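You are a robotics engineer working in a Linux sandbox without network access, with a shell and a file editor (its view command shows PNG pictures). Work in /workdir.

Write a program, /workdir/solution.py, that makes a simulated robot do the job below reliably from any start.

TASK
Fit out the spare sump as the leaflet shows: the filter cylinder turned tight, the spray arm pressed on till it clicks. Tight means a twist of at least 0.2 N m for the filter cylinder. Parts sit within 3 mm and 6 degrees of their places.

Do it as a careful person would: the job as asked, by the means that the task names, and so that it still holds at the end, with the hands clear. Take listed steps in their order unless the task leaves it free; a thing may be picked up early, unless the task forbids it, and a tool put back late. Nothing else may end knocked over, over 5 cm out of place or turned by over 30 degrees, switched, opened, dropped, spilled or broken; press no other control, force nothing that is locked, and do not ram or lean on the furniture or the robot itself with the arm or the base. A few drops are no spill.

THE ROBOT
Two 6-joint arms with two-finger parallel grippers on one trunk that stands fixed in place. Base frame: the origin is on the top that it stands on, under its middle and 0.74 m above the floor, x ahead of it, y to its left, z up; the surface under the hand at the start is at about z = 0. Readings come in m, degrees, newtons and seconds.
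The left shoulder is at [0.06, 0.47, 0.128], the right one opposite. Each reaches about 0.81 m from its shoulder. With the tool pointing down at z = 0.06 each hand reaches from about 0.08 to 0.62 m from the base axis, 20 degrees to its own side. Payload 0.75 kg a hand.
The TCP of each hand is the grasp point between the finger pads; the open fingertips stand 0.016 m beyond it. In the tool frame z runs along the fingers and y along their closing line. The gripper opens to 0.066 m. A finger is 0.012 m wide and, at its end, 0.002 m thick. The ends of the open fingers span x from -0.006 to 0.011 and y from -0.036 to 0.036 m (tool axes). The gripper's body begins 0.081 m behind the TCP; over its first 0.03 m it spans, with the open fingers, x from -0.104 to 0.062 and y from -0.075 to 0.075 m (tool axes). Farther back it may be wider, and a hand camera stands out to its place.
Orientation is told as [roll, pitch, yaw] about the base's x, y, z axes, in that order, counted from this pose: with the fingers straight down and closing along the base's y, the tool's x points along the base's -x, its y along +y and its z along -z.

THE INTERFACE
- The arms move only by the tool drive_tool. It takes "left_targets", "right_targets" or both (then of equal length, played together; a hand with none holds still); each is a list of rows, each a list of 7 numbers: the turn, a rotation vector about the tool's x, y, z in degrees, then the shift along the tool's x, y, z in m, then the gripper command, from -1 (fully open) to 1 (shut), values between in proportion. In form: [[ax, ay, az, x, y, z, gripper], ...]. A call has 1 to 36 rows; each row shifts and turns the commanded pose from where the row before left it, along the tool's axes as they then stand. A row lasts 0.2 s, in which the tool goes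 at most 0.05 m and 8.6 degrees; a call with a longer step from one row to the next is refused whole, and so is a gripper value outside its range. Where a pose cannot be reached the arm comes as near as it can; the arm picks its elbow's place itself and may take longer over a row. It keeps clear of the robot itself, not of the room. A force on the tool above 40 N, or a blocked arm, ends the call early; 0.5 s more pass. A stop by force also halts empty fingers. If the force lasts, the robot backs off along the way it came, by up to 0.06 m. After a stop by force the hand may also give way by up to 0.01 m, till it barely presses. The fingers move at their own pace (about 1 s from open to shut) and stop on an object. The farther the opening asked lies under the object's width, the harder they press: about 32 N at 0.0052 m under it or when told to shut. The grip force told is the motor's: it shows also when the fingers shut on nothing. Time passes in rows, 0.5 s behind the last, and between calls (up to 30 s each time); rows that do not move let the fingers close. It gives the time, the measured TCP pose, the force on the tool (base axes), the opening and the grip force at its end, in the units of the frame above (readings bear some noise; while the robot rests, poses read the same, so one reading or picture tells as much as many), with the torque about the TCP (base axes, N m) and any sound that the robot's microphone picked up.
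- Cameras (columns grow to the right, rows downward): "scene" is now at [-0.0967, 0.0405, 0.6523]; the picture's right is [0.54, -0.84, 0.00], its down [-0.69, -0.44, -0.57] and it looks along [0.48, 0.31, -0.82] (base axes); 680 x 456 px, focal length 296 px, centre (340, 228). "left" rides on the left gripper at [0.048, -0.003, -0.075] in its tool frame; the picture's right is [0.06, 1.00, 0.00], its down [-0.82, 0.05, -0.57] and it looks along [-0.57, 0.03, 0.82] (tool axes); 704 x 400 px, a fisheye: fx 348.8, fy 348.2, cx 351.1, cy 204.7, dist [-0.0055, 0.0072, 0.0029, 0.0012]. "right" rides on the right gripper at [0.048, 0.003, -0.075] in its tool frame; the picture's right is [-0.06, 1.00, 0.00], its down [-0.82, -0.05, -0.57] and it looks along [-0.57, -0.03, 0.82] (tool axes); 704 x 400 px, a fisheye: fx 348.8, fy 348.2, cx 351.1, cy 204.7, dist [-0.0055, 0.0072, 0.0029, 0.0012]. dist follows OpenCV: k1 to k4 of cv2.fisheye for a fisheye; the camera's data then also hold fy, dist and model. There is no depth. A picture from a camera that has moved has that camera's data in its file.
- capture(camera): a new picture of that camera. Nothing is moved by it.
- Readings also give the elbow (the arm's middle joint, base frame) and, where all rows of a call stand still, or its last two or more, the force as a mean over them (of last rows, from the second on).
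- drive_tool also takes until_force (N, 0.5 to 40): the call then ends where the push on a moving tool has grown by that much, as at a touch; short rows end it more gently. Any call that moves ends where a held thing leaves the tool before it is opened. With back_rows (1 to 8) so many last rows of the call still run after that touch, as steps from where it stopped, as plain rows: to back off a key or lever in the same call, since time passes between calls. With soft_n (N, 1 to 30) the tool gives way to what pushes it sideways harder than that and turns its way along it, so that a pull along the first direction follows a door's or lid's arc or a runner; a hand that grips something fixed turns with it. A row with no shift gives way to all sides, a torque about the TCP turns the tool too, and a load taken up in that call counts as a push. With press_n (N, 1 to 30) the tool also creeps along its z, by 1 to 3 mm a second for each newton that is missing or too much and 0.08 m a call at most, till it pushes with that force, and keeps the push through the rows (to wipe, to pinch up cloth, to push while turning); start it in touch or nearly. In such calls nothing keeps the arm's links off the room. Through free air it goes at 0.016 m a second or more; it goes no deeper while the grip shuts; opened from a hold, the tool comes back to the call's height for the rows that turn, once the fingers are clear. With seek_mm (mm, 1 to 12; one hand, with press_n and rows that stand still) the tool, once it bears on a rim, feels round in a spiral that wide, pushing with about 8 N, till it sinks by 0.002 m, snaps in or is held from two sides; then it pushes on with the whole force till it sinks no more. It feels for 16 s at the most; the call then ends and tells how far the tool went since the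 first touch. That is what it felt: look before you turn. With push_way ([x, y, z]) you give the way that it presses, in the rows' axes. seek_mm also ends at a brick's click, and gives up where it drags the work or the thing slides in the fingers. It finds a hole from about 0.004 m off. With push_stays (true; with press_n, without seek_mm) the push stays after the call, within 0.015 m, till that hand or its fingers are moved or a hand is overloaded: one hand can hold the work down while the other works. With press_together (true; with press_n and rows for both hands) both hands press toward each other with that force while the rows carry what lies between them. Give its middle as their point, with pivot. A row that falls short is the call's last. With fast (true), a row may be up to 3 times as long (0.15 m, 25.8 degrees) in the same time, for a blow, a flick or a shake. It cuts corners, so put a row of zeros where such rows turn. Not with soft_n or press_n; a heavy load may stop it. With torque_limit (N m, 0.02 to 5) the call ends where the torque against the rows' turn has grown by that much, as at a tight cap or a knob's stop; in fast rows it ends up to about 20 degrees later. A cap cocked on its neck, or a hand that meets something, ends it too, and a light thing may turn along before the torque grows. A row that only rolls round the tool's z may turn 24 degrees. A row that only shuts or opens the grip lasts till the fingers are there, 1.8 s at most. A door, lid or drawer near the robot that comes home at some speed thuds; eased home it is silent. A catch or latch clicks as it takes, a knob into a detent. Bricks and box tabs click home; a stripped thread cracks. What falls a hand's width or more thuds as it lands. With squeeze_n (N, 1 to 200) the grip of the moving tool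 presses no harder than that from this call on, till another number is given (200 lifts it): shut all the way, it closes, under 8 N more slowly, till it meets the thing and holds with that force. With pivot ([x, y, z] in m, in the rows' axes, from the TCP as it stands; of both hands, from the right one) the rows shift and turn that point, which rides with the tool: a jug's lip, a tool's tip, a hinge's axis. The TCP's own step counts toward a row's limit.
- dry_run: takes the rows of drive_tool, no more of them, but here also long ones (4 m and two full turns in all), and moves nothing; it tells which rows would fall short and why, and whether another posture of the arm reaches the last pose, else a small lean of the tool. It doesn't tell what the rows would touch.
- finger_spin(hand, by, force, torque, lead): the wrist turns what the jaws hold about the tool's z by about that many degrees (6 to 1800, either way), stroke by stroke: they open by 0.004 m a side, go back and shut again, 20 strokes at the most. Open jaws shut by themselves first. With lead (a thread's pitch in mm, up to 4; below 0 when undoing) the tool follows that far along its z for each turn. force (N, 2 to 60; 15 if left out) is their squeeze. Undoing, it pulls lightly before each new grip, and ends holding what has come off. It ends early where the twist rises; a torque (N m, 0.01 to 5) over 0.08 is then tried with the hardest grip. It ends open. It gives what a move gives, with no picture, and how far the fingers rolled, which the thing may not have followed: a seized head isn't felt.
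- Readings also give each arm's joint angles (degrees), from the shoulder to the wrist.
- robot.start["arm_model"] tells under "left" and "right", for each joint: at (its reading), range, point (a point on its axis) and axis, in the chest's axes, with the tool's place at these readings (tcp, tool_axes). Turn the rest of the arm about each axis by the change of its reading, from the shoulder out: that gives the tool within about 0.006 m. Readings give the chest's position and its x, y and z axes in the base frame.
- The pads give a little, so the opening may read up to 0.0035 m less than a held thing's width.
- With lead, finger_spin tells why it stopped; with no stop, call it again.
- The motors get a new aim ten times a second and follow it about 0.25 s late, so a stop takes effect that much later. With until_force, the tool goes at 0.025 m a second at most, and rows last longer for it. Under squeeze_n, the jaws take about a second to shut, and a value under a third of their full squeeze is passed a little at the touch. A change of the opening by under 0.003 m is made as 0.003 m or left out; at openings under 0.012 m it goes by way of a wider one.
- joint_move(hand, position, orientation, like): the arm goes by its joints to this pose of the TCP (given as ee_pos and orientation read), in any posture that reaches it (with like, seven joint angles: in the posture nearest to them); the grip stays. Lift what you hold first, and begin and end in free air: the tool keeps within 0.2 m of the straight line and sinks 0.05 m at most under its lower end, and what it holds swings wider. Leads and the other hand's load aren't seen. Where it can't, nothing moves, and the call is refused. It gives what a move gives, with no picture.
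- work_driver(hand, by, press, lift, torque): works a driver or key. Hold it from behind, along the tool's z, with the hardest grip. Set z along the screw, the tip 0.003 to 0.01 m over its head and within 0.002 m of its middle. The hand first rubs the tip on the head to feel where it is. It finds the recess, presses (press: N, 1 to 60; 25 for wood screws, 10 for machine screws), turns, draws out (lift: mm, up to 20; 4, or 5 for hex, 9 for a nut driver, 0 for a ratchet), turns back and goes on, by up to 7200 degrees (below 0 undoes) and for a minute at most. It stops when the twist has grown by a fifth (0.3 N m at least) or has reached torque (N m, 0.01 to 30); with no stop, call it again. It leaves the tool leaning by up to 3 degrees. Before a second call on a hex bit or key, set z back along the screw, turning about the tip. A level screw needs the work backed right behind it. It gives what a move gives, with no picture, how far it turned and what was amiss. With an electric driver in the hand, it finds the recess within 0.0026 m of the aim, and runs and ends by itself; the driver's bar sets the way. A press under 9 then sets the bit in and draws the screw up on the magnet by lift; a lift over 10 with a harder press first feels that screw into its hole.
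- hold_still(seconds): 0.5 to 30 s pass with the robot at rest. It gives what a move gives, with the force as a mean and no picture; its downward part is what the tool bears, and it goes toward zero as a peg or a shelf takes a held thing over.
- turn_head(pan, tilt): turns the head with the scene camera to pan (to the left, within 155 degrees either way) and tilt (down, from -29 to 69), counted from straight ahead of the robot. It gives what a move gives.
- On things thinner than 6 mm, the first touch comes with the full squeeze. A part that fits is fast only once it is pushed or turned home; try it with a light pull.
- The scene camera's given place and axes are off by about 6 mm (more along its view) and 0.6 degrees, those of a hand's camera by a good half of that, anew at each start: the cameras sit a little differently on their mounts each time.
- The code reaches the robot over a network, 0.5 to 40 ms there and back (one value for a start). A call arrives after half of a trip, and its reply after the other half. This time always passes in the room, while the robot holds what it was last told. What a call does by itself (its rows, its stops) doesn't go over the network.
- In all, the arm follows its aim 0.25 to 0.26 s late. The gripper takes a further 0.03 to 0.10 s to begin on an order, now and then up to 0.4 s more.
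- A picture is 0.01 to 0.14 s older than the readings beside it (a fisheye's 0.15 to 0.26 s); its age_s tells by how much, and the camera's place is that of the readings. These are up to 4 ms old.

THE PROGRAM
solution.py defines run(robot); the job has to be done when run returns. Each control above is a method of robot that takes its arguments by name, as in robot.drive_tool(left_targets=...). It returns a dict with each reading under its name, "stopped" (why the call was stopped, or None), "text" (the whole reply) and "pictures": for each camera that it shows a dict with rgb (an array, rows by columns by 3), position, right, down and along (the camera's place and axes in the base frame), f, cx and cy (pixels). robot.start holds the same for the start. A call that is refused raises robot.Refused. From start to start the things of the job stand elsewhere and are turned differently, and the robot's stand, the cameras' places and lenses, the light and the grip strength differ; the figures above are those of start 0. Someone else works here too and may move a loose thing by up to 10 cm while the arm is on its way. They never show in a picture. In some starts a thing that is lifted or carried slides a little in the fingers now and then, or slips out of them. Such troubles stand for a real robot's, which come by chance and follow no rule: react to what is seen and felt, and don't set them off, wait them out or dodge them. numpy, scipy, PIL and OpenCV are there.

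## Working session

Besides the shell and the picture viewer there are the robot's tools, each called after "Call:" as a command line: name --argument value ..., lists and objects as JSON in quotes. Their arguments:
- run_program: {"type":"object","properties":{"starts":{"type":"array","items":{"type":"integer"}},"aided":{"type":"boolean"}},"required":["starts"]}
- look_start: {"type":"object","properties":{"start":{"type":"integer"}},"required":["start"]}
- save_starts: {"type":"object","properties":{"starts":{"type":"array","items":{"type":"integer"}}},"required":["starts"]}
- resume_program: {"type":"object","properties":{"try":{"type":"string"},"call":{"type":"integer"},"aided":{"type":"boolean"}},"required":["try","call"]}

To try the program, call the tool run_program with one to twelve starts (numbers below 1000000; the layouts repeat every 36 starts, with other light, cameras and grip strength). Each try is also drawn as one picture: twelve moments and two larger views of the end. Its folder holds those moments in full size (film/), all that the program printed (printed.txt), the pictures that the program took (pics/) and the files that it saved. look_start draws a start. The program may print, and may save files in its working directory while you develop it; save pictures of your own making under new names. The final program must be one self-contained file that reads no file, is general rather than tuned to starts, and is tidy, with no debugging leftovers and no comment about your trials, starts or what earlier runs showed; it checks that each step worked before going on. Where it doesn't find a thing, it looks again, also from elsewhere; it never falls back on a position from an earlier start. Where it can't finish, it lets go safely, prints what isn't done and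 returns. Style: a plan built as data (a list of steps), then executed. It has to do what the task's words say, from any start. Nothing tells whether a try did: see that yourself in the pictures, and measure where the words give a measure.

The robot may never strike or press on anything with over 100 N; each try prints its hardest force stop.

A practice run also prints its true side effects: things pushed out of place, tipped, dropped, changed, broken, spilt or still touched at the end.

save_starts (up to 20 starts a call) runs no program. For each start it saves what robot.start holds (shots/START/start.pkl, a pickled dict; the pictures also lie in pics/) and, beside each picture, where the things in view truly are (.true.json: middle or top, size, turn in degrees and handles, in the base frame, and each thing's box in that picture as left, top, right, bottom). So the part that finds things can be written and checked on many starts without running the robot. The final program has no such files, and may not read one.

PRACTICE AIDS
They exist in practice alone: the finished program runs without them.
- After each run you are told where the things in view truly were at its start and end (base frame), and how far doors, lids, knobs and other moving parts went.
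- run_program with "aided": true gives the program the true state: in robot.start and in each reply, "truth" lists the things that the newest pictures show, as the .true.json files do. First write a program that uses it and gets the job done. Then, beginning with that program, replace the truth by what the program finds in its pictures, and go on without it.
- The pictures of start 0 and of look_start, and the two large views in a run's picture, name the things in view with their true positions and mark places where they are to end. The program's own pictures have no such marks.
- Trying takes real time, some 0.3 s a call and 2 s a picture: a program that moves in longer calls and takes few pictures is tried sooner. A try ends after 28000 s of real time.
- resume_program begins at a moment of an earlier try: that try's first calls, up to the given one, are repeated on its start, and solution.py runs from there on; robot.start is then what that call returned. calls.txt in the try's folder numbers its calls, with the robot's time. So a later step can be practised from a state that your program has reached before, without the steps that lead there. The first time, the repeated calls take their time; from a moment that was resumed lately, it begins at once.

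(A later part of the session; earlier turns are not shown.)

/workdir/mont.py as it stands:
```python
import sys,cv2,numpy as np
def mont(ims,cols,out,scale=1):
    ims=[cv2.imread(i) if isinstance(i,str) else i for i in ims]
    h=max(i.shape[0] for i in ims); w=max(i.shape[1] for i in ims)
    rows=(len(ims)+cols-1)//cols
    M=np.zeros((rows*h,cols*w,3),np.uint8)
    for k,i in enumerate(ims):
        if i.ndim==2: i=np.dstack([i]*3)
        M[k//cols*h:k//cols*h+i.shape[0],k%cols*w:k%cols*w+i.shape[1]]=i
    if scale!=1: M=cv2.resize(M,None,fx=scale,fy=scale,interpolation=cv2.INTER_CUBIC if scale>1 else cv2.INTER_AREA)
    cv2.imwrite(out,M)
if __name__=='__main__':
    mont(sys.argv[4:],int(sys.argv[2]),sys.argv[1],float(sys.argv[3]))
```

```bash
cd /workdir && cat src/h_job.py
```

```text
# ---------------------------------------------------------------- the job

PECKS = [np.zeros(2)] + [radius * np.array([np.cos(angle), np.sin(angle)])
                         for radius, count in ((0.0, 1), (0.0012, 6), (0.0024, 10))
                         for angle in np.arange(count) * 2 * np.pi / count]
THREAD_PITCH = 0.005
TIGHT = 0.5         # N m as read, which includes the thread's and the wrist's friction
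HARDEST_PRESS = 34  # N


class Job:
    """The robot's skills. The fitter is the arm nearer to the sump; the other only hands on."""

    def __init__(self, robot):
        self.robot = robot
        self.arms = [Arm(robot, side) for side in ("left", "right")]
        self.bench = Bench()
        self.planner = Planner(self.bench)
        self.fitter = None

    # ---- getting about and looking

    def travel(self, arm, goal):
        arm.follow(self.planner.route(arm, goal))

    def park(self, arm):
        """Take the hand up and aside, out of the head's view of the work."""
        outward = np.sign(arm.linkage.shoulder[1])
        goal = pose((0.26, outward * 0.54, 0.30), hand_axes(outward * 20 * DEG))
        if length(offset(arm.tool, goal)[:3]) < 0.04:
            return
        arm.opening = WIDEST
        if self.bench.clutter is None:
            arm.follow(arm.sweep([arm.linkage.posture(goal)]))
        else:
            self.travel(arm, goal)

    def look_round(self, shape):
        """Look at the bench from the head, from several sides if need be, till the shape shows."""
        for arm in self.arms:
            self.park(arm)
        for pan, tilt in ((0, 54), (25, 60), (-25, 60)):
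            self.robot.turn_head(pan=pan, tilt=tilt)
            self.robot.hold_still(seconds=0.5)
            self.bench.update(Survey(self.robot.capture(camera="scene")["pictures"]["scene"]))
            if shape in self.bench.places:
                return
        raise Trouble(f"the {shape.name} is nowhere to be seen")

    def in_the_way(self, arm, shape):
        """What may hide the shape from the hand's camera."""
        held = [] if arm.load is None else [(arm.load.shape, arm.tool @ arm.load.place)]
        return [(other, place) for other, place in self.bench.things(arm.load and arm.load.shape) + held
                if other is not shape]

    def see_sump(self, view, reach=0.004, turns=(0.0,)):
        arm = self.fitter
        self.bench.found_at(SUMP, arm.sump)
        seen = arm.locate(view, SUMP, arm.sump, reach, self.in_the_way(arm, SUMP), turns)
        self.bench.found_at(SUMP, arm.sump)
        return seen

    def get_bearings(self):
        """Find the sump, and calibrate the fitter's arm by looking at it from three sides."""
        self.bench.places.pop(SUMP, None)
        self.look_round(SUMP)
        sump = self.bench.places[SUMP]
        side = min(self.arms, key=lambda arm: length(arm.linkage.shoulder - sump[:3, 3]))
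        arm = self.fitter = side
        arm.sump = sump
        ahead = bearing(arm.linkage.shoulder, sump[:3, 3])
        for aside, height, reach in ((0, 0.22, 0.04), (55, 0.2, 0.015), (-55, 0.19, 0.008)):
            yaw = ahead + aside * DEG
            self.travel(arm, upright(*arm.sump[:2, 3], height, yaw) @ pose((-0.04, 0, 0), TOOL_DOWN))
            if self.see_sump(arm.picture(), reach, span(8 * DEG * (not aside), 4 * DEG)) is None:
                raise Trouble("the hand's camera doesn't show the sump")

    # ---- taking and putting down

    def sight(self, arm, shape, reach, turns=(0.0,)):
        """Find a loose part with the hand's camera."""
        guess = self.bench.places[shape]
        place = arm.locate(arm.picture(), shape, guess, reach, self.in_the_way(arm, shape), turns)
        if place is None:
            self.bench.missed_at(shape)
            raise Trouble(f"the {shape.name} isn't where it was")
        self.bench.found_at(shape, upright(*place[:2, 3], 0, yaw_of(place)))
        return place

    def approach(self, shape):
        """Bring a hand over the part; gives the hold and whether the part is set in with it."""
        for _ in range(3):
            expected = self.bench.places[shape]
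            hold, direct = self.planner.choose_hold(shape, self.fitter, self.arms)
            for arm in self.arms:
                if arm is not hold.arm:
                    self.park(arm)
            hold.arm.opening = hold.grip.opening
            self.travel(hold.arm, backed(expected @ hold.tool, STAND_OFFS[0]))
            turns = {SCREEN: ALL_ROUND, BASKET: span(30 * DEG, 10 * DEG), SPRAY_ARM: span(6 * DEG, 2 * DEG)}
            surprise = offset(expected, self.sight(hold.arm, shape, 0.035, turns.get(shape, [0.0])))
            if length(surprise[:2]) < 0.025 and abs(surprise[5]) < 10 * DEG:
                break
        return hold, direct

    def take(self, shape, hold):
        """Close in on the part, looking as the hand comes nearer, then grip and lift it."""
        arm, place = hold.arm, self.bench.places[shape]
        for stand_off in STAND_OFFS[1:]:
            arm.move(backed(place @ hold.tool, stand_off))
            place = self.sight(arm, shape, 0.008)
        grasp = place @ hold.tool
        arm.settle(backed(grasp, STAND_OFFS[-1]))
        arm.move(backed(grasp, 0.01), 0.006)
        arm.move(grasp, 0.004)
        arm.settle(grasp, 0.0015)
        arm.set_opening(SHUT)
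        if abs(arm.gap - hold.grip.width) > 0.004:
            arm.set_opening(hold.grip.opening)
            arm.move(backed(arm.tool, 0.06))
            self.bench.places.pop(shape)
            raise Trouble(f"the fingers didn't close on the {shape.name}")
        place = arm.locate(arm.picture(), shape, place, 0.003, self.in_the_way(arm, shape))
        seen = hold.load(shape).place if place is None else inverse(arm.tool) @ place
        centred = pose(-np.eye(3)[1] * carry(seen, hold.grip.middle)[1]) @ seen
        arm.load = Load(shape, centred, arm.gap)
        self.bench.places.pop(shape)
        arm.move(backed(arm.tool, 0.05), 0.01)

    def put_down(self, arm):
        """Stand the load on a free spot of the table and draw the hand back."""
        shape = arm.load.shape
        tool = self.planner.free_spot(arm, arm.load, self.fitter) @ inverse(arm.load.place)
        self.travel(arm, raised(tool, 0.04))
        arm.move(raised(tool, 0.012), 0.008)
        if not arm.lower(0.03, tool):
            raise Trouble(f"the {shape.name} doesn't come to stand")
        arm.move(raised(arm.tool, 0.002), 0.002)
        place = arm.release()
        self.bench.places[shape] = upright(*place[:2, 3], 0, yaw_of(place))
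        arm.move(backed(arm.tool, 0.07), 0.01)

    def fetch(self, shape):
        """Get the part into the fitter's hand, by way of a free spot if it lies awkwardly."""
        if shape not in self.bench.places:
            self.look_round(shape)
        for _ in range(3):
            hold, direct = self.approach(shape)
            self.take(shape, hold)
            if direct:
                return
            self.put_down(hold.arm)
        raise Trouble(f"the {shape.name} can't be taken as it must be held")

    # ---- fitting

    def watch_load(self, view):
        """Take up a slide of the load in the fingers."""
        arm = self.fitter
        seen = arm.measure_load(view, self.in_the_way(arm, arm.load.shape))
        if seen is not None:
            slide = offset(arm.load.place, seen)
            if length(slide[:3]) > 0.0015 or abs(slide[4]) > 2.5 * DEG:
                arm.load.place = seen

    def set_in(self):
        """Lower the held part into its seat, feeling round for the way in if it catches."""
        arm, part = self.fitter, PARTS[self.fitter.load.shape]
        self.bench.found_at(SUMP, arm.sump)
        seat = part.seat @ upright(0, 0, 0, self.planner.seating(arm, arm.load)[0])
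        sump = arm.sump

        def tool_at(height):
            return raised(sump @ seat, height - seat[2, 3]) @ inverse(arm.load.place)

        self.travel(arm, tool_at(part.clear + 0.025))
        for height in (0.012, 0.004):
            view = arm.picture()
            self.watch_load(view)
            seen = self.see_sump(view)
            sump = arm.sump if seen is None else seen
            arm.move(tool_at(part.clear + height), 0.006)
        height = part.clear
        for aside in PECKS:
            line = pose((*aside, 0)) @ tool_at(height + 0.004)
            arm.settle(line)
            if not arm.lower(height - part.mouth + 0.006, line):
                arm.lower(part.mouth - seat[2, 3] + 0.008)
            height = (inverse(sump) @ arm.tool @ arm.load.place)[2, 3]
            if height < seat[2, 3] + part.play:
                arm.move(raised(arm.tool, 0.002), 0.002)
                return
            height = max(height, part.mouth)
            arm.move(raised(arm.tool, tool_at(height + 0.006)[2, 3] - arm.tool[2, 3]), 0.004)
        arm.move(tool_at(part.clear + 0.025), 0.006)
        raise Trouble(f"the {part.shape.name} doesn't go in")

    def inspect(self, shape):
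        """The pose of a fitted part in the sump's frame, as the hand's camera shows it, or None."""
        arm = self.fitter
        view = arm.picture()
        sump = self.see_sump(view)
        sump = arm.sump if sump is None else sump
        expected, others = self.bench.places[shape], self.in_the_way(arm, shape)
        start, _ = view.search(shape, expected, 0.003, 0.006, others=others)
        fit = view.refine(shape, start, spread(0.001, 0.001, 0.004, 2 * DEG, 2 * DEG, 5 * DEG), others, expected)
        return inverse(sump) @ fit.pose if fit.good else None

    def fit(self, shape):
        """Fetch a part, set it in, let go and see that it sits."""
        arm, part = self.fitter, PARTS[shape]
        self.fetch(shape)
        self.set_in()
        left = inverse(arm.sump) @ arm.release()
        self.bench.places[shape] = arm.sump @ upright(*part.seat[:2, 3], left[2, 3], yaw_of(left))
        self.bench.fitted.append(shape)
        arm.move(backed(arm.tool, 0.065), 0.008)
        arm.opening = WIDEST
        self.inspect(shape)

    def tighten(self):
        """Turn the cylinder clockwise, stroke by stroke, until the twist has risen."""
        arm, grip = self.fitter, PARTS[CYLINDER].grips[0]
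        height = self.bench.places[CYLINDER][2, 3] + grip.middle[2] + PAD_MIDDLE[2]
        axis = arm.sump @ upright(BORE_X, 0, height)
        yaws = self.planner.stroke(arm, axis)

        def tool_at(yaw):
            return axis @ pose(axes=hand_axes(yaw)) @ pose((-0.001, 0, 0))

        self.travel(arm, raised(tool_at(yaws[0]), 0.04))
        seen = self.see_sump(arm.picture())
        axis = (arm.sump if seen is None else seen) @ upright(BORE_X, 0, height)
        arm.settle(raised(tool_at(yaws[0]), 0.015))
        arm.move(tool_at(yaws[0]), 0.005)
        notch = pose((0, 0, THREAD_PITCH / 240), turn(UP * 1.5 * DEG))
        for _ in range(8):
            arm.settle(tool_at(yaws[0]))
            arm.set_opening(SHUT)
            if abs(arm.gap - grip.width) > 0.004:
                raise Trouble("the fingers didn't close on the filter cylinder")
            arm.drive([notch @ notch] * (5 * len(yaws) - 5), torque_limit=0.25)
            for _ in range(30 if arm.reply["stopped"] else 0):
                if arm.torque[2] < TIGHT:
                    arm.drive([notch])
            tight = arm.torque[2] > TIGHT
            arm.drive([inverse(notch)] * tight)
            arm.set_opening(WIDEST)
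            if tight:
                self.bench.places[CYLINDER] = arm.sump @ PARTS[CYLINDER].seat
                arm.move(raised(arm.tool, 0.06), 0.008)
                self.inspect(CYLINDER)
                return
            axis = raised(axis, -THREAD_PITCH * len(yaws) / 24 * (axis[2, 3] > height - 0.003))
            arm.move(tool_at(yaws[0]), 0.02)
        raise Trouble("the filter cylinder doesn't get tight")

    def press_home(self):
        """Press on the spray arm's hub with shut fingers until it clicks."""
        arm = self.fitter
        top = self.bench.places[SPRAY_ARM] @ pose((0, 0, 0.026))
        tools = [top @ pose(axes=hand_axes(yaw)) @ pose((-0.0035, 0, -0.016)) for yaw in ALL_ROUND]
        tool = min(tools, key=lambda tool: self.planner.cost(arm, [tool], SHUT, SPRAY_ARM)
                   + 0.1 * length(offset(arm.tool, tool)[3:]))
        arm.opening = SHUT
        self.travel(arm, raised(tool, 0.03))
        arm.settle(raised(tool, 0.008))
        arm.lower(0.025, tool)
        while not arm.heard_click and arm.force[2] < HARDEST_PRESS:
            arm.move(raised(arm.tool, -0.001), 0.001)
        arm.opening = WIDEST
        arm.move(raised(arm.tool, 0.05), 0.008)
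        self.inspect(SPRAY_ARM)

    def clear_hands(self):
        for arm in self.arms:
            self.park(arm)

    def recover(self):
        """After a trouble: put down what is held and lift the hands off the work."""
        for arm in self.arms:
            if arm.load is not None:
                self.put_down(arm)


@dataclass
class Step:
    what: str
    skill: Callable
    arguments: tuple = ()


PLAN = [
    Step("find the sump", Job.get_bearings),
    Step("lay the flat filter screen into the sump", Job.fit, (SCREEN,)),
    Step("set the filter cylinder into the bore", Job.fit, (CYLINDER,)),
    Step("turn the filter cylinder tight", Job.tighten),
    Step("set the strainer basket into the cylinder", Job.fit, (BASKET,)),
    Step("put the bearing ring over the spindle", Job.fit, (RING,)),
    Step("put the spray arm on the spindle", Job.fit, (SPRAY_ARM,)),
    Step("press the spray arm on till it clicks", Job.press_home),
    Step("take the hands clear", Job.clear_hands),
]
ATTEMPTS = 5


def carry_out(job, step):
    for _ in range(ATTEMPTS):
        try:
            step.skill(job, *step.arguments)
            return True
        except Trouble as trouble:
            print(f"Trouble as I try to {step.what}: {trouble}.")
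            job.recover()
    return False


def run(robot):
    job = Job(robot)
    for number, step in enumerate(PLAN):
        if not carry_out(job, step):
            print("Not done: " + "; ".join(rest.what for rest in PLAN[number:]) + ".")
            return
    print("The sump is fitted out.")
```

```bash
cd /workdir && cat src/g_plan.py src/d_kin.py
```

```text
# ---------------------------------------------------------------- choosing grasps and ways

ALL_ROUND = np.arange(-180, 180, 15) * DEG
TILTS = np.array([0, 6, -6, 12, -12, 20, -20, 30, 38]) * DEG
STAND_OFFS = (0.10, 0.05, 0.025)    # from how far a part is looked at before it is taken
PAD_MIDDLE = (0.003, 0, 0.008)
SHIFT_COST = 2.5                    # for putting a part down elsewhere and taking it anew
STEEP = 25 * DEG                    # a hand tilted this far doesn't set a part in
HOPELESS = 60.0


@dataclass
class Grip:
    """A pair of faces by which a part can be held."""
    middle: tuple
    width: float
    opening: float
    yaws: np.ndarray = None    # of the hand, in the part's frame; any if None
    cost: float = 0.0
    sets_in: bool = True       # whether the part can go into its seat in this grip


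@dataclass
class Part:
    shape: Shape
    seat: np.ndarray    # where it belongs, in the sump's frame
    clear: float        # the height of its foot at which it passes over its guide
    mouth: float        # the height of its foot at the last edge that it can catch on
    grips: list
    play: float = 0.002    # how far above its seat it may come to rest when it is set in


@dataclass
class Hold:
    """One way of taking a part."""
    arm: Arm
    grip: Grip
    tool: np.ndarray    # in the part's frame
    cost: float

    def load(self, shape):
        return Load(shape, inverse(self.tool), self.grip.width)


def either_way(*degrees):
    return np.radians([yaw + half for yaw in degrees for half in (0, 180)])


PARTS = {part.shape: part for part in (
    Part(SCREEN, upright(0, 0, DISH_FLOOR), SPINDLE_TOP, RIM_TOP,
         [Grip((SPINDLE_X, 0, 0.013), 0.0456, 0.064)]),
    Part(CYLINDER, upright(BORE_X, 0, 0.024), RIM_TOP, DISH_FLOOR + 0.002,
         [Grip((0, 0, 0.059), 0.056, WIDEST)], play=0.008),
    Part(BASKET, upright(BORE_X, 0, 0.0535), 0.092, 0.092,
         [Grip((0, 0, 0.051), 0.0106, 0.03, either_way(0)),
          Grip((0, 0, 0.051), 0.039, 0.056, either_way(90), cost=1.0),
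          Grip((0, 0, 0.0395), 0.051, WIDEST, cost=1.5, sets_in=False)]),
    Part(RING, upright(SPINDLE_X, 0, SHOULDER), SPINDLE_TOP, SPINDLE_TOP,
         [Grip((0, 0, 0.010), 0.0365, 0.054)]),
    Part(SPRAY_ARM, upright(SPINDLE_X, 0, 0.128), SPINDLE_TOP, SPINDLE_TOP,
         [Grip((0, 0, 0.012), 0.0483, 0.062, either_way(-20, -10, 0, 10, 20)),
          Grip((0, 0, 0.0245), 0.0483, 0.062, either_way(45, 60, 75, 90, 105, 120, 135), cost=1.0)],
         play=0.008),
)}


class Planner:
    """Weighs poses by how far the arm must stretch and how near it comes to things."""

    def __init__(self, bench):
        self.bench = bench

    def cost(self, arm, tools, gap, without):
        worst = 0.0
        for tool in tools:
            joints = arm.linkage.posture(tool)
            if joints is None:
                return np.inf
            stretch = (max(0.0, 55 * DEG - joints[ELBOW]) / (15 * DEG)) ** 2
            worst = max(worst, stretch + self.bench.crowding(arm, joints, gap, without))
        return worst

    def holds(self, arm, shape):
        """The ways in which this arm can take the part, the easiest first."""
        place, holds = self.bench.places[shape], []
        for grip in PARTS[shape].grips:
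            yaws = ALL_ROUND if grip.yaws is None else grip.yaws
            for yaw, tilt in grid(yaws, TILTS):
                tool = pose(grip.middle, hand_axes(yaw, tilt)) @ inverse(pose(PAD_MIDDLE))
                approach = [backed(place @ tool, distance) for distance in (0, *STAND_OFFS[:2])]
                cost = grip.cost + (tilt / (20 * DEG)) ** 2
                cost += self.cost(arm, approach, grip.opening, shape)
                if cost < HOPELESS:
                    holds.append(Hold(arm, grip, tool, cost))
        return sorted(holds, key=lambda hold: hold.cost)

    def seating(self, arm, load):
        """The turn about the vertical with which the held part is best set in, and its cost."""
        part = PARTS[load.shape]
        yaws = np.arange(0, 2 * np.pi, load.shape.period or 15 * DEG)
        costs = []
        for yaw in yaws:
            tool = self.bench.places[SUMP] @ part.seat @ upright(0, 0, 0, yaw) @ inverse(load.place)
            above = raised(tool, part.clear + 0.025 - part.seat[2, 3])
            costs.append(self.cost(arm, [above, raised(tool, 0.012), backed(tool, 0.06)],
                                   min(WIDEST, load.width + 0.012), load.shape))
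        return yaws[np.argmin(costs)], min(costs)

    def choose_hold(self, shape, fitter, arms):
        """How to take the part, and whether it can go to its seat in that hold."""
        holds = self.holds(fitter, shape)
        best, least = None, HOPELESS
        for hold in holds:
            if hold.cost < least and hold.grip.sets_in and lean_of(hold.tool @ pose(axes=TOOL_DOWN)) < STEEP:
                cost = hold.cost + self.seating(fitter, hold.load(shape))[1] / 2
                if cost < least:
                    best, least = hold, cost
        if least > SHIFT_COST:
            holds += [hold for arm in arms if arm is not fitter for hold in self.holds(arm, shape)]
            if not holds:
                raise Trouble(f"neither hand can get at the {shape.name}")
            easiest = min(holds, key=lambda hold: hold.cost)
            if easiest.cost + SHIFT_COST < least or best is None:
                return easiest, False
        return best, True

    def free_spot(self, arm, load, fitter):
        """A pose on bare table where the arm can put its load and the fitter can take it."""
        shape, now = load.shape, arm.tool @ load.place
        foot = np.concatenate([shape.corners * (share, share, 0) + UP * 0.01 for share in (1, 0.5)])
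        spots = []
        for x, y, yaw in grid(np.arange(0.1, 0.5, 0.02), span(0.48, 0.02), ALL_ROUND[::2]):
            place = upright(x, y, 0, yaw)
            tool = place @ inverse(load.place)
            far = [length(point[:2, 3] - hand.linkage.shoulder[:2])
                   for point, hand in ((backed(tool, WRIST_BEHIND), arm), (tool, fitter))]
            if 0.2 < min(far) and max(far) < 0.6:
                way = length(place[:2, 3] - now[:2, 3]) + 0.1 * abs(wrapped(yaw - yaw_of(now)))
                spots.append((place, 2 * way + (max(0.0, max(far) - 0.45) / 0.07) ** 2))
        best, least = None, HOPELESS
        for place, cost in sorted(spots, key=lambda spot: spot[1]):
            if cost < least:
                cost += 20 * np.exp(-self.bench.distances(carry(place, foot), shape).min() / 0.01)
            if cost < min(least, 10):
                tool = place @ inverse(load.place)
                cost += self.cost(arm, [tool, backed(tool, 0.06)], WIDEST, shape)
                if cost < least:
                    best, least = place, cost
        if best is None:
            raise Trouble(f"there is no free spot for the {shape.name}")
        return best

    def route(self, arm, goal):
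        """Close-set postures that lead the hand and its load to the goal, clear of things."""
        end = arm.linkage.posture(goal)
        if end is None:
            raise Trouble(f"the {arm.side} arm can't reach that far")
        without = arm.load and arm.load.shape
        gap = max(arm.gap, arm.opening)

        def crowding(path):
            return max(self.bench.crowding(arm, joints, gap, without, arm.load) for joints in path)

        def via(tool, height, inward):
            step = unit((arm.linkage.shoulder - tool[:3, 3]) * (1, 1, 0)) * inward
            return arm.linkage.posture(nudged(tool, np.r_[step[:2], max(0, height - tool[2, 3]), 0, 0, 0]))

        enough = 1.2 * crowding([arm.joints, end]) + 0.1
        top = max(arm.tool[2, 3], goal[2, 3])
        detours = [(top + lift, *inward) for lift in (0.0, 0.04, 0.08, 0.13, 0.19)
                   for inward in ((0, 0), (0.1, 0), (0, 0.1), (0.1, 0.1), (0.2, 0.2))]
        best = arm.sweep([end])
        least = crowding(best)
        for height, first, second in sorted(detours, key=lambda way: 2 * way[0] + way[1] + way[2]):
            if least < enough:
                break
            postures = [via(arm.tool, height, first), via(goal, height, second), end]
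            if all(joints is not None for joints in postures):
                path = arm.sweep(postures)
                if (cost := crowding(path)) < least:
                    best, least = path, cost
        return best

    def stroke(self, arm, axis):
        """The hand's yaws, in the order of a clockwise turn, for the longest free stroke."""
        costs = np.array([self.cost(arm, [axis @ pose(axes=hand_axes(yaw))], WIDEST, CYLINDER)
                          for yaw in ALL_ROUND])
        runs = [(np.arange(0, -count, -1) + first) % len(costs)
                for first in range(len(costs)) for count in (4, 6, 8)]
        wrists = [[arm.linkage.posture(axis @ pose(axes=hand_axes(ALL_ROUND[i])))[5] for i in run]
                  if np.isfinite(costs[run]).all() else [0, np.pi] for run in runs]
        worth = [costs[run].max() - 0.2 * len(run) if abs(np.diff(wrist)).max() < 1 else np.inf
                 for run, wrist in zip(runs, wrists)]
        if min(worth) > HOPELESS:
            raise Trouble("there is no room to turn the filter cylinder")
        return ALL_ROUND[runs[np.argmin(worth)]]
# ---------------------------------------------------------------- the arms' geometry

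MOVING_JOINTS = [0, 1, 3, 4, 5, 6]
ELBOW = 2
TOOL_DOWN = np.diag([-1.0, 1.0, -1.0])
EASY_POSTURE = np.array([0, 10, 75, 0, 95, 0]) * DEG
LONGEST_REACH = 0.597    # from the shoulder to the wrist, with the elbow still bent
WRIST_BEHIND = 0.2


def hand_axes(yaw, tilt=0.0):
    """Fingers down, turned about the vertical, then tipped forward about their closing line."""
    return turn(UP * yaw) @ TOOL_DOWN @ turn((0, -tilt, 0))


class Linkage:
    """Forward and inverse kinematics of one arm."""

    def __init__(self, start, side):
        model = start["arm_model"][side]
        chest = pose(start["chest position"], np.array(start["chest axes"]).T)
        self.home = np.radians(model["at"])[MOVING_JOINTS]
        self.limits = np.radians(model["range"])[MOVING_JOINTS]
        self.points = carry(chest, np.array(model["point"])[MOVING_JOINTS])
        self.axes = unit(np.array(model["axis"])[MOVING_JOINTS] @ chest[:3, :3].T)
        self.tool = chest @ pose(model["tcp"], squared(np.array(model["tool_axes"]).T))
        self.shoulder = self.points[1]

    def forward(self, joints):
        """The tool's pose, its nudge for a turn of each joint, and where the joints are."""
        link, links = np.eye(4), []
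        for point, turned in zip(self.points, turn(self.axes * (joints - self.home)[:, None])):
            links.append(link)
            link = link @ pose(point - turned @ point, turned)
        tool, links = link @ self.tool, np.array(links)
        axes = (links[:, :3, :3] @ self.axes[..., None])[..., 0]
        points = (links[:, :3, :3] @ self.points[..., None])[..., 0] + links[:, :3, 3]
        return tool, np.c_[np.cross(axes, tool[:3, 3] - points), axes].T, points

    def solve(self, target, joints):
        """The joint angles near the given ones that reach the target, or None."""
        for _ in range(25):
            tool, slope, _ = self.forward(joints)
            miss = offset(tool, target)
            if length(miss) < 1e-5:
                return joints
            step = slope.T @ np.linalg.solve(slope @ slope.T + 1e-5 * np.eye(6), miss)
            joints = joints + step * min(1, 0.5 / abs(step).max())
        return None

    def posture(self, target):
        """The elbow-up joint angles that reach the target well within their ranges, or None."""
        wrist = backed(target, WRIST_BEHIND)[:3, 3]
        if length(wrist - self.shoulder) > LONGEST_REACH:
            return None
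        joints = EASY_POSTURE.copy()
        joints[0] = bearing(self.shoulder, wrist) * self.axes[0, 2]
        tool, slope, _ = self.forward(joints)
        joints[5] = offset(tool, target)[3:] @ slope[3:, 5]
        joints = self.solve(target, joints)
        if joints is None:
            return None
        joints = wrapped(joints)
        spare = np.minimum(joints - self.limits[:, 0], self.limits[:, 1] - joints)
        return joints if spare.min() > 8 * DEG and joints[ELBOW] > 25 * DEG else None
```

```bash
cd /workdir && cat src/f_survey.py src/c_vision.py
```

```text
# ---------------------------------------------------------------- the bench

CELL, TILE = 0.004, 0.08
MAP_X, MAP_Y = np.arange(-0.1, 0.85, CELL), np.arange(-0.9, 0.9, CELL)
TILES = grid(np.arange(0.06, 0.72, TILE), span(0.72, TILE), [0.0])


def best_apart(found, apart):
    """Of these (pose, score) pairs the best at each place, the very best first."""
    kept = []
    for place, score in sorted(found, key=lambda item: -item[1]):
        if all(length(place[:2, 3] - other[:2, 3]) > apart for other, _ in kept):
            kept.append((place, score))
    return kept


def comb(view, shape, tiles, others, yaws=(0.0,)):
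    """The poses on these tiles of the table at which the shape's edges match, with scores."""
    rough = [view.search(shape, pose(tile), TILE / 2, yaws=yaws) for tile in tiles]
    turns = np.arange(0, np.pi, 10 * DEG) if shape is BASKET else [0.0]
    return best_apart([view.search(shape, place, 0.006, yaws=turns, others=others)
                       for place, _ in best_apart(rough, 0.01)[:16]], max(0.02, shape.radius))


class Survey:
    """One picture from the head: where the table is bare and where things may be."""

    def __init__(self, picture):
        self.view = View(picture)
        red, green, blue = np.moveaxis(np.log(cv2.GaussianBlur(self.view.rgb, (0, 0), 0.8) + 4), 2, 0)
        tints = np.dstack([red - blue, red - 2 * green + blue, green])
        middle = grid(np.arange(0.05, 0.5, 0.01), span(0.35, 0.01), [0])
        wood = np.median(tints[self.view.index(self.view.project(middle))], 0)
        warmth, redness, light = np.moveaxis(tints - wood, 2, 0)
        self.bare = (warmth > -0.17) & (warmth < 0.5) & (abs(redness) < 0.2) & (light > -1.1)

    def sample(self, mask, points):
        return (mask & self.view.usable)[self.view.index(self.view.project(points))]

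    def find(self, shape, others):
        """The shape's likely poses on the table with their scores, the best first."""
        if shape in (SUMP, SCREEN, SPRAY_ARM):
            turns = span(4 * DEG, DEG) if shape is SPRAY_ARM else np.arange(0, 2 * np.pi, 8 * DEG)
            return best_apart([self.view.search(shape, place, 0.012, yaws=turns, others=others)
                               for place in self.blobs(shape)], 0.03)
        patch = grid(span(TILE, CELL), span(TILE, CELL), [0.0])
        tiles = [tile for tile in TILES if 0.05 < self.sample(self.bare, tile + patch).mean() < 0.999]
        return comb(self.view, shape, tiles, others, span(2 * DEG * (shape is LEAFLET), 2 * DEG))

    def blobs(self, shape):
        """The poses at which a large shape's outline best fits something that isn't table."""
        height = {SUMP: DISH_FLOOR, SCREEN: 0.001, SPRAY_ARM: 0.012}[shape]
        taken = self.sample(~self.bare, grid(MAP_X, MAP_Y, [height])).reshape(len(MAP_X), -1)
        steps = span(shape.radius + 0.02, CELL)
        yaws = np.arange(0, np.pi, 5 * DEG) if shape is SPRAY_ARM else [0.0]
        scores = []
        for yaw in yaws:
            distance = shape.distance(upright(0, 0, 0, yaw), grid(steps, steps, [height]))
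            inside, beside = distance <= 0, abs(distance - 0.009) < 0.006
            outline = (inside / inside.sum() - beside / beside.sum()).reshape(len(steps), -1)
            scores.append(cv2.filter2D(taken.astype(np.float32), -1, outline))
        best = np.max(scores, 0)
        peaks = np.argwhere(best == maximum_filter(best, 9))
        return [upright(MAP_X[i], MAP_Y[j], 0, yaws[np.argmax([score[i, j] for score in scores])])
                for i, j in peaks[np.argsort(-best[tuple(peaks.T)])[:10]]]

    def clutter(self, things):
        """Points that whatever is neither table nor one of these things might take up."""
        known = np.zeros(self.bare.shape, np.uint8)
        for shape, place in things:
            pixels = self.view.project(carry(place, shape.corners)).round().astype(np.int32)
            cv2.fillConvexPoly(known, cv2.convexHull(pixels), 1)
        unknown = ~self.bare & (cv2.dilate(known, np.ones((9, 9), np.uint8)) == 0)
        unknown = cv2.morphologyEx(unknown.astype(np.uint8), cv2.MORPH_OPEN, np.ones((3, 3))) > 0
        columns = grid(MAP_X[::2], MAP_Y[::2], np.arange(0.0, 0.2, 0.01)).reshape(-1, 20, 3)
        return columns[np.cumprod(self.sample(unknown, columns), 1) > 0]


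class Bench:
    """What is known to stand where, kept in line with what the working hand last saw."""

    def __init__(self):
        self.leaflets = []
        self.places = {}
        self.fitted = []
        self.empty_spots = []    # (shape, x and y in the survey) where a hand found nothing
        self.clutter = None
        self.shift = np.zeros(3)

    def things(self, without=None):
        return ([(LEAFLET, place) for place in self.leaflets]
                + [(shape, place) for shape, place in self.places.items() if shape is not without])

    def update(self, survey):
        """Find the leaflets, the sump and the loose parts in a picture from the head."""
        survey.view.camera[:3, 3] += self.shift
        self.leaflets = [place for place, score in survey.find(LEAFLET, []) if score > 0.5]
        self.places = {shape: place for shape, place in self.places.items()
                       if shape is SUMP or shape in self.fitted}
        for shape in (SUMP, SCREEN, SPRAY_ARM, CYLINDER, BASKET, RING):
            if shape not in self.places and (shape is SUMP or SUMP in self.places):
                self.choose(shape, survey.find(shape, self.things()))
        self.clutter = cKDTree(survey.clutter(self.things()) - self.shift)

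    def choose(self, shape, found):
        """Note the likeliest of these (pose, score) pairs, if any is likely at all."""
        def merit(place, score):
            far = 0.0 if shape is SUMP else length(place[:2, 3] - self.places[SUMP][:2, 3])
            tried = sum(length(place[:3, 3] - self.shift - spot) < 0.03
                        for other, spot in self.empty_spots if other is shape)
            return score - 0.5 * max(0.0, far - 0.3) - 0.15 * tried

        best = max(found, key=lambda item: merit(*item), default=None)
        if best is not None and merit(*best) > 0.55:
            self.places[shape] = best[0]

    def found_at(self, shape, place):
        """Note a pose that a hand saw. A small difference is the hand's, so all else goes along."""
        step = (place[:3, 3] - self.places[shape][:3, 3]) * (1, 1, 0)
        if shape is not SUMP:
            step *= min(1.0, 0.02 / (length(step) + 1e-9))
        self.shift = self.shift + step
        self.leaflets = [pose(step) @ leaflet for leaflet in self.leaflets]
        self.places = {other: pose(step) @ before for other, before in self.places.items()}
        self.places[shape] = place

    def missed_at(self, shape):
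        self.empty_spots.append((shape, self.places.pop(shape)[:3, 3] - self.shift))

    def distances(self, points, without=None):
        """How far each point is from the nearest thing, up to 0.1 m."""
        nearest = np.minimum(self.clutter.query(points - self.shift, distance_upper_bound=0.1)[0], 0.1)
        for shape, place in self.things(without):
            close = length(points[:, :2] - place[:2, 3]) < shape.radius + 0.1
            if close.any():
                nearest[close] = np.minimum(nearest[close], shape.distance(place, points[close]))
        return nearest

    def crowding(self, arm, joints, gap, without=None, load=None):
        """A cost that grows steeply as the arm at this posture comes near anything."""
        points, radii = arm.room_taken(joints, gap, load)
        clear = self.distances(points, without) - radii
        clear[:len(HAND_POINTS)] = np.minimum(clear, points[:, 2])[:len(HAND_POINTS)]
        return 4 * np.exp(-np.sort(clear)[:8] / 0.006).mean()
# ---------------------------------------------------------------- fitting shapes to pictures

@dataclass
class Fit:
    pose: np.ndarray
    information: np.ndarray    # what the edges tell about a nudge of the pose
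    support: float             # the share of the expected edges that was found
    count: int                 # how many edge points were found

    @property
    def good(self):
        return self.support > 0.5 and self.count >= 20


class View:
    """One picture, the camera's pose, and what is known to stand in the way."""

    def __init__(self, picture):
        axes = squared(np.array([picture["right"], picture["down"], picture["along"]]).T)
        self.camera = pose(picture["position"], axes)
        self.focal = np.array([picture["f"], picture.get("fy", picture["f"])])
        self.centre = np.array([picture["cx"], picture["cy"]]) - 0.5
        self.fisheye = picture["dist"] if picture.get("model") == "fisheye" else None
        self.rgb = picture["rgb"].astype(np.float32)
        exposure = 110 / max(np.percentile(self.rgb.mean(2), 70), 20)
        planes = np.moveaxis(self.rgb @ CHANNELS.T * exposure, 2, 0).astype(np.float32)
        self.sharp = np.array([cv2.GaussianBlur(plane, (0, 0), 0.7) for plane in planes])
        soft = 1.0 if self.fisheye is None else 1.8
        self.soft = np.array([cv2.GaussianBlur(plane, (0, 0), soft) for plane in planes])
        self.usable = np.zeros(self.rgb.shape[:2], bool)
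        self.usable[3:-3, 3:-3] = True

    def project(self, points):
        local = (np.asarray(points) - self.camera[:3, 3]) @ self.camera[:3, :3]
        if self.fisheye is None:
            return local[..., :2] / np.maximum(local[..., 2:], 1e-3) * self.focal + self.centre
        aside = np.hypot(local[..., 0], local[..., 1]) + 1e-12
        angle = np.arctan2(aside, local[..., 2])
        bent = angle * np.polyval([*self.fisheye[::-1], 1], np.minimum(angle, 1.6) ** 2)
        return local[..., :2] * (bent / aside)[..., None] * self.focal + self.centre

    def index(self, pixels):
        rows, columns = self.usable.shape
        return (np.clip(np.rint(pixels[..., 1]), 0, rows - 1).astype(int),
                np.clip(np.rint(pixels[..., 0]), 0, columns - 1).astype(int))

    def cover(self, corners, margin):
        """Leave out the part of the picture that this convex body takes up."""
        ribs = np.linspace(corners[:, None], corners[None, :], 9).reshape(9, -1, 3)
        outline = np.clip(self.project(ribs), -3000, 3000).round().astype(np.int32)
        mask = np.zeros(self.usable.shape, np.uint8)
        count = len(corners)
        for a in range(count):
            for b in range(a):
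                for c in range(b):
                    sides = [outline[:, i * count + j] for i, j in ((a, b), (b, c), (c, a))]
                    cv2.fillPoly(mask, [np.concatenate(sides)], 1)
        self.usable &= cv2.dilate(mask, np.ones((2 * margin + 1,) * 2, np.uint8)) == 0

    def shown_edges(self, shape, place, others):
        """The shape's edge points that nothing hides, with their pixels and outward normals."""
        edges = shape.edges
        eye = carry(inverse(place), self.camera[:3, 3])
        facing = (unit(eye - edges["at"]) * edges["out"]).sum(1)
        shown = (edges["side"] == ALL) | (facing * edges["side"] > 0.02)
        for solid in shape.solids:
            shown &= ~solid.hides(edges["at"], eye, -0.0006)
        for other, other_place in others:
            points = carry(inverse(other_place) @ place, edges["at"])
            eye = carry(inverse(other_place), self.camera[:3, 3])
            for solid in other.solids:
                hidden = solid.hides(points, eye, 0.0012)
                touching = solid.distance(points) < 0.0012
                shown &= ~np.where(touching, solid.hides(points, eye, -0.0006), hidden)
        edges = edges[shown]
        pixels, ahead, outside = (self.project(carry(place, edges["at"] + 1e-4 * step))
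                                  for step in (0, edges["along"], edges["out"]))
        normals = unit(ahead - pixels)[:, ::-1] * (-1, 1)
        normals *= np.sign(((outside - pixels) * normals).sum(1))[:, None]
        return edges, pixels, normals

    def scores(self, shape, place, shifts, others=()):
        """How well the shape's outline matches the picture at each shift of its place."""
        edges, _, normals = self.shown_edges(shape, place, others)
        signed = np.flatnonzero(edges["sign"] != EITHER)
        signed = signed[::max(1, len(signed) // 70)]
        edges, across = edges[signed], normals[signed] * (1.3 if self.fisheye is None else 2.5)
        pixels = self.project(carry(place, edges["at"]) + shifts[:, None])
        outer, inner = (self.soft[(edges["channel"], *self.index(pixels + way * across))]
                        for way in (1, -1))
        usable = self.usable[self.index(pixels)]
        match = np.clip(edges["sign"] * (outer - inner) / 20, -0.6, 1) * usable
        return match.sum(1) / (0.7 * usable.sum(1) + 0.3 * len(edges) + 4)

    def search(self, shape, place, reach, depth=0.0, yaws=(0.0,), others=()):
        """The best matching pose within reach of the place, and its score."""
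        sight = place[:3, 3] + UP * shape.height / 2 - self.camera[:3, 3]
        stride = length(sight) / self.focal[0] * (1.2 if self.fisheye is None else 4)
        across = unit(np.cross(sight, self.camera[:3, 0]))
        axes = np.array([unit(np.cross(across, sight)), across, unit(sight)])
        if not depth:
            axes = np.eye(3)
        shifts = grid(span(reach, stride), span(reach, stride), span(depth, 0.006)) @ axes
        best_score, best = -np.inf, place
        for yaw in yaws:
            turned = place @ upright(0, 0, 0, yaw)
            scores = self.scores(shape, turned, shifts, others)
            if scores.max() > best_score:
                best_score = scores.max()
                best = nudged(turned, np.r_[shifts[scores.argmax()], 0, 0, 0])
        return best, best_score

    def find_edges(self, edges, pixels, normals, reach):
        """For each point: how far along its normal the nearest strong step lies, and its height."""
        steps = np.arange(-reach - 1.5, reach + 1.6, 0.5)
        channel = np.repeat(edges["channel"][:, None], len(steps), 1)
        profile = 0
        for aside in (-1.2, 0, 1.2):
            at = ((pixels + aside * normals[:, ::-1] * (-1, 1))[:, None]
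                  + steps[:, None] * normals[:, None])
            profile = profile + map_coordinates(
                self.sharp, [channel, at[..., 1], at[..., 0]], order=1, mode="nearest") / 3
        slope = profile[:, 2:] - profile[:, :-2]
        slope = np.where(edges["sign"][:, None] == EITHER, abs(slope), slope * edges["sign"][:, None])
        before, middle, after, steps = slope[:, :-2], slope[:, 1:-1], slope[:, 2:], steps[2:-2]
        peaks = np.where((middle >= before) & (middle >= after), middle, 0)
        best = (np.sqrt(np.maximum(peaks, 0)) * np.exp(-0.8 * (steps / reach) ** 2)).argmax(1)
        before, height, after = (a[np.arange(len(best)), best] for a in (before, peaks, after))
        fraction = 0.25 * (before - after) / np.minimum(before - 2 * height + after, -1e-6)
        return steps[best] + np.clip(fraction, -0.25, 0.25), height

    def refine(self, shape, place, doubt, others=(), expected=None, reaches=(8, 6, 4, 3, 2, 2)):
        """Move the shape until its edges lie on those in the picture.

        doubt: the covariance of the nudge from the expected pose to the true one.
        """
        expected = place if expected is None else expected
        stiffness = np.linalg.inv(doubt)
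        for reach in reaches:
            edges, pixels, normals = self.shown_edges(shape, place, others)
            usable = self.usable[self.index(pixels)]
            if reach > 3:
                usable &= edges["sign"] != EITHER
            if usable.sum() < 8:
                return Fit(place, np.zeros((6, 6)), 0.0, 0)
            edges, pixels, normals = edges[usable], pixels[usable], normals[usable]
            distance, height = self.find_edges(edges, pixels, normals, reach)
            found = pixels + distance[:, None] * normals
            trust = np.clip((height - 1.2) / 5, 0, 1) * self.usable[self.index(found)]
            for _ in range(4):
                points = carry(place, edges["at"])
                pixels = self.project(points)
                miss = ((found - pixels) * normals).sum(1)
                slope = np.stack([((self.project(points + 1e-5 * axis) - pixels) * normals).sum(1)
                                  for axis in np.eye(3)], 1) / 1e-5
                slope = np.c_[slope, np.cross(points - place[:3, 3], slope)]
                weight = trust / (1 + (miss / (0.3 * reach)) ** 2) ** 2 / (0.4 * reach) ** 2
                information = slope.T @ (slope * weight[:, None])
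                pull = slope.T @ (weight * miss) + stiffness @ offset(place, expected)
                place = nudged(place, np.linalg.solve(information + stiffness, pull))
        tolerance = max(1.0, 0.0004 * np.median(length(slope[:, :3])))
        matched = (abs(miss) < tolerance) & (trust > 0.1)
        signed = edges["sign"] != EITHER
        return Fit(place, information, matched[signed].sum() / max(signed.sum(), 1), matched.sum())
```

```bash
cd /workdir && cat exp/trace.py mk.py core.py sd.py; tail -n +150 runs/018_start2/log.txt | head -40
```

```text
import pickle, traceback, time, functools
np.set_printoptions(linewidth=200,suppress=True)
LOG=open('log.txt','w'); FITS=[]; NPIC=[0]; CALLS=[0]; TRUTH={}
def say(*a): print(*a,file=LOG,flush=True)
U=np.array([1e3,1e3,1e3,57.3,57.3,57.3])
def fmt(t): return 'None' if t is None else f"{(t[:3,3]*1e3).round(1)} z{(np.degrees(t[:2,2])).round(1)} yaw{np.degrees(yaw_of(t)):.1f}"
class Rec:
    def __init__(s,robot): s.r=robot; s.start=robot.start; s.Refused=robot.Refused; s.k=0
    def __getattr__(s,name):
        def call(**k):
            r=getattr(s.r,name)(**k); CALLS[0]+=1
            for t in r.get('truth') or []:
                if isinstance(t,dict) and 'name' in t: TRUTH[t['name'].replace('short ','')]=(CALLS[0],t['centre'],t['yaw'],t['tilt'])
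            extra=[l for l in r['text'].split('\n') if l and not l.startswith(('left_','right_','chest','head pan','t:','right joints','left joints','stops so far','stopped in'))]
            if name=='drive_tool' and (extra or r['stopped']): say(f'  #{CALLS[0]}',r['stopped'],extra)
            if name=='capture' and k['camera']=='scene': s.k+=1; pickle.dump(r['pictures']['scene'],open(f'scene{s.k}.pkl','wb'))
            return r
        return call
def draw(view,shape,place,others,tag):
    FITS.append((tag,view.rgb.astype(np.uint8),view.camera,view.focal,view.centre,view.fisheye,np.packbits(view.usable),[(shape.name,place,[(o.name,p) for o,p in others])]))
    im=np.clip((view.rgb[:,:,::-1]/255.)**.75*255,0,255).astype(np.uint8).copy()
    im[~view.usable]=(im[~view.usable]*.7+(40,0,0)).astype(np.uint8)
    e,px,n=view.shown_edges(shape,place,others)
    for u,v in px[view.usable[view.index(px)]]: cv2.circle(im,(int(u*4),int(v*4)),4,(0,255,0),-1,cv2.LINE_AA,2)
    cv2.putText(im,f"{NPIC[0]} {tag}",(5,20),0,0.7,(0,255,255),2); cv2.imwrite(f'd{NPIC[0]:03d}.jpg',im); NPIC[0]+=1
def wrap(cls,name,after=None,before=None):
    f=getattr(cls,name)
    @functools.wraps(f)
    def g(*a,**k):
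        c=before(*a,**k) if before else None
        r=f(*a,**k)
        if after: after(r,c,*a,**k)
        return r
    setattr(cls,name,g)
    for s in PLAN:
        if s.skill is f: s.skill=g
def tr(sh):
    t=TRUTH.get(sh.name); return '' if t is None or t[0]<CALLS[0]-1 else f' T{t[1:]}'
def _refine(r,c,v,shape,place,doubt,others=(),expected=None,**k):
    if shape.name!='fingers': draw(v,shape,r.pose,others,f'{shape.name} {r.support:.2f}')
    say(f'    d{NPIC[0]-1} #{CALLS[0]} {shape.name[-8:]} {r.support:.2f} n{r.count}',(offset(place if expected is None else expected,r.pose)*U).round(1),tr(shape))
wrap(View,'refine',_refine)
wrap(Arm,'learn',lambda r,c,a,*x,**k: say('      ->',fmt(r),'slack',np.degrees(a.slack).round(1)))
wrap(Arm,'measure_load',lambda r,c,a,*x: say('    load slide',None if r is None else (offset(a.load.place,r)*U).round(1),'gap',a.gap))
wrap(Arm,'lower',lambda r,c,a,d,line=None,**k: say(f'   #{CALLS[0]} lower {d*1e3:.0f} from {c*1e3:.1f}',r,fmt(a.tool),'F',a.force,'' if line is None else (offset(line,a.tool)*U).round(1)[:2],'' if a.load is None else f'foot {(a.tool@a.load.place)[2,3]*1e3:.1f}',tr(a.load.shape) if a.load else ''),lambda a,*x,**k:a.tool[2,3])
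wrap(Arm,'settle',lambda r,c,a,t,*x: say(f'   #{CALLS[0]} settle({CALLS[0]-c})',(offset(t,a.tool)*U).round(1)),lambda *a:CALLS[0])
wrap(Arm,'set_opening',lambda r,c,a,o: say(f'   #{CALLS[0]} open',o,a.gap,'F',a.force,a.torque,fmt(a.tool)))
def _hold(r,c,p,sh,*a):
    h=r[0]; T=p.bench.places[sh]@h.tool; say(f' #{CALLS[0]} HOLD {sh.name} {h.arm.side} direct={r[1]} w{h.grip.width} z{h.grip.middle[2]} yaw{np.degrees(wrapped(np.arctan2(T[1,1],T[0,1])-np.pi/2)):.0f} tilt{-np.degrees(np.arcsin(T[2,0])):.0f} cost{h.cost:.1f} at',fmt(p.bench.places[sh]))
wrap(Planner,'choose_hold',_hold)
wrap(Planner,'free_spot',lambda r,*a: say(' SPOT',fmt(r)))
wrap(Planner,'stroke',lambda r,*a: say(' STROKE',np.degrees(r).round()))
wrap(Planner,'route',lambda r,c,p,a,g: say(f'  #{CALLS[0]} route {a.side} n{len(r)} to',(g[:3,3]*1e3).round(),'worst %.1f'%max(p.bench.crowding(a,j,max(a.gap,a.opening),a.load and a.load.shape,a.load) for j in r)))
wrap(Bench,'update',lambda r,c,b,s: say(f' #{CALLS[0]} SURVEY',[(sh.name.split()[-1][:4],*(p[:2,3]*1e3).round().astype(int).tolist(),int(np.degrees(yaw_of(p)))) for sh,p in b.things()]))
wrap(Job,'inspect',lambda r,c,j,sh: say('  INSPECT',sh.name,fmt(r)))
def _drive(r,c,a,steps,**o):
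    if VERBOSE[0] or o: say(f'    #{CALLS[0]} drive {len(steps)}',fmt(a.tool),'F',a.force,a.torque)
VERBOSE=[False]; wrap(Arm,'drive',_drive)
for n in ('tighten','press_home'): wrap(Job,n,lambda *a: VERBOSE.__setitem__(0,False),lambda *a: VERBOSE.__setitem__(0,True))
for n in ('get_bearings','fit','tighten','press_home','put_down','set_in','recover','take'):
    wrap(Job,n,None,lambda j,*a,n=n: say(f'== #{CALLS[0]} {time.process_time():.0f}s {n}',*[x.name for x in a if isinstance(x,Shape)]))
_print=print
def print(*a,**k):
    if 'file' not in k: _print('!!',*a,file=LOG,flush=True)
    _print(*a,**k)
_run=run
def run(robot):
    try: _run(Rec(robot))
    except Exception: say(traceback.format_exc()); raise
    finally: pickle.dump(FITS,open('fits.pkl','wb'))
# usage: python3 mk.py [last module letter] [experiment file]  -> solution.py
import sys,glob
last=sys.argv[1] if len(sys.argv)>1 else 'z'
t=''.join(open(f).read().rstrip('\n')+'\n\n\n' for f in sorted(glob.glob(f'/workdir/src/[a-{last}]*.py'))).rstrip('\n')+'\n'
for f in sys.argv[2:]: t+='\n\n'+open(f).read()
open('/workdir/solution.py','w').write(t)
import glob,pickle
exec(''.join(open(f).read() for f in sorted(glob.glob('/workdir/src/[a-y]*.py'))))
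import sys,glob
from mont import mont
d=sorted(glob.glob(f'runs/{sys.argv[1]}*'))[0]
import os
fs=[f'{d}/d{i:03d}.jpg' for i in eval(sys.argv[2])]
mont([f for f in fs if os.path.exists(f)],int(sys.argv[3]),'v/a.png',float(sys.argv[4]))
    #184 drive 1 [ 306.8 -197.8  106.2] z[-0.6 -0.5] yaw-43.7 F [ 0.6  0.6 -2.6] [-0.04 -0.02  0.  ]
    #185 drive 1 [ 308.5 -193.4  111.3] z[0.7 0.8] yaw-43.8 F [ 1.6  2.  -1.4] [-0.04  0.06  0.05]
    #186 drive 1 [ 307.2 -196.1  110.2] z[0.1 0.1] yaw-43.8 F [-0.1  0.2  1. ] [ 0.02 -0.04 -0.06]
    #187 drive 1 [ 307.6 -197.1  108.2] z[-0.1 -0.2] yaw-43.8 F [-1.   1.2  0.4] [ 0.01  0.01 -0.04]
    #188 drive 1 [ 308.1 -196.4  107.5] z[0.  0.1] yaw-43.7 F [ 2.3  3.8 -0.2] [-0.05  0.03  0.  ]
    #189 drive 1 [ 306.7 -197.   109.1] z[-0.2  0. ] yaw-44.1 F [ 0.7  1.4 -1.2] [-0.06  0.02  0.03]
    #190 drive 1 [ 309.6 -195.9  109.3] z[0.6 0.4] yaw-44.0 F [-0.9 -1.2  0.7] [-0.04  0.04 -0.03]
   #190 settle(8) [ 1.8  0.2  0.4  0.2 -0.5 -0.1]
    #191 drive 4 [ 309.1 -195.5   95.4] z[0.2 0. ] yaw-44.1 F [ 0.8 -0.6  1.8] [0.   0.04 0.05]
    #192 drive 1 [ 306.3 -195.8   92.3] z[-0.3  0.3] yaw-43.5 F [ 3.4  3.5 -1.4] [-0.03 -0.01 -0.04]
    #193 drive 1 [ 307.1 -197.8   93.2] z[ 0.1 -0.4] yaw-44.0 F [-0.1  0.3 -2.3] [0.01 0.02 0.03]
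    #194 drive 1 [ 307.5 -195.1   95.1] z[0.2 0.5] yaw-44.0 F [ 0.1  0.3 -2.3] [-0.04  0.03 -0.03]
    #195 drive 1 [ 307.6 -196.7   94.5] z[-0.1  0.3] yaw-43.8 F [-2.5 -2.4  0.1] [ 0.04  0.   -0.06]
   #195 settle(4) [-0.2 -0.6  0.6  0.1  0.2  0.1]
    #196 drive 3 [ 308.4 -196.7   94.2] z[-0.1  0.2] yaw-43.8 F [-1.3  0.4  2.5] [-0.13  0.18 -0.05]
   #196 open 0.0 0.0578 F [-1.3  0.4  2.5] [-0.13  0.18 -0.05] [ 308.4 -196.7   94.2] z[-0.1  0.2] yaw-43.8
    #197 drive 35 [ 308.7 -196.6   92.6] z[-0.2  0. ] yaw-148.1 F [-1.9 -1.8  0.7] [ 0.   -0.02  0.13]
Traceback (most recent call last):
  File "solution.py", line 1575, in run
    try: _run(Rec(robot))
         ~~~~^^^^^^^^^^^^
  File "solution.py", line 1502, in run
    if not carry_out(job, step):
           ~~~~~~~~~^^^^^^^^^^^
  File "solution.py", line 1491, in carry_out
    step.skill(job, *step.arguments)
    ~~~~~~~~~~^^^^^^^^^^^^^^^^^^^^^^
  File "solution.py", line 1538, in g
    r=f(*a,**k)
  File "solution.py", line 1538, in g
    r=f(*a,**k)
  File "solution.py", line 1428, in tighten
    arm.drive([inverse(notch)] * tight)
              ~~~~~~~~~~~~~~~~~^~~~~~~
TypeError: can't multiply sequence by non-int of type 'numpy.bool'
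```

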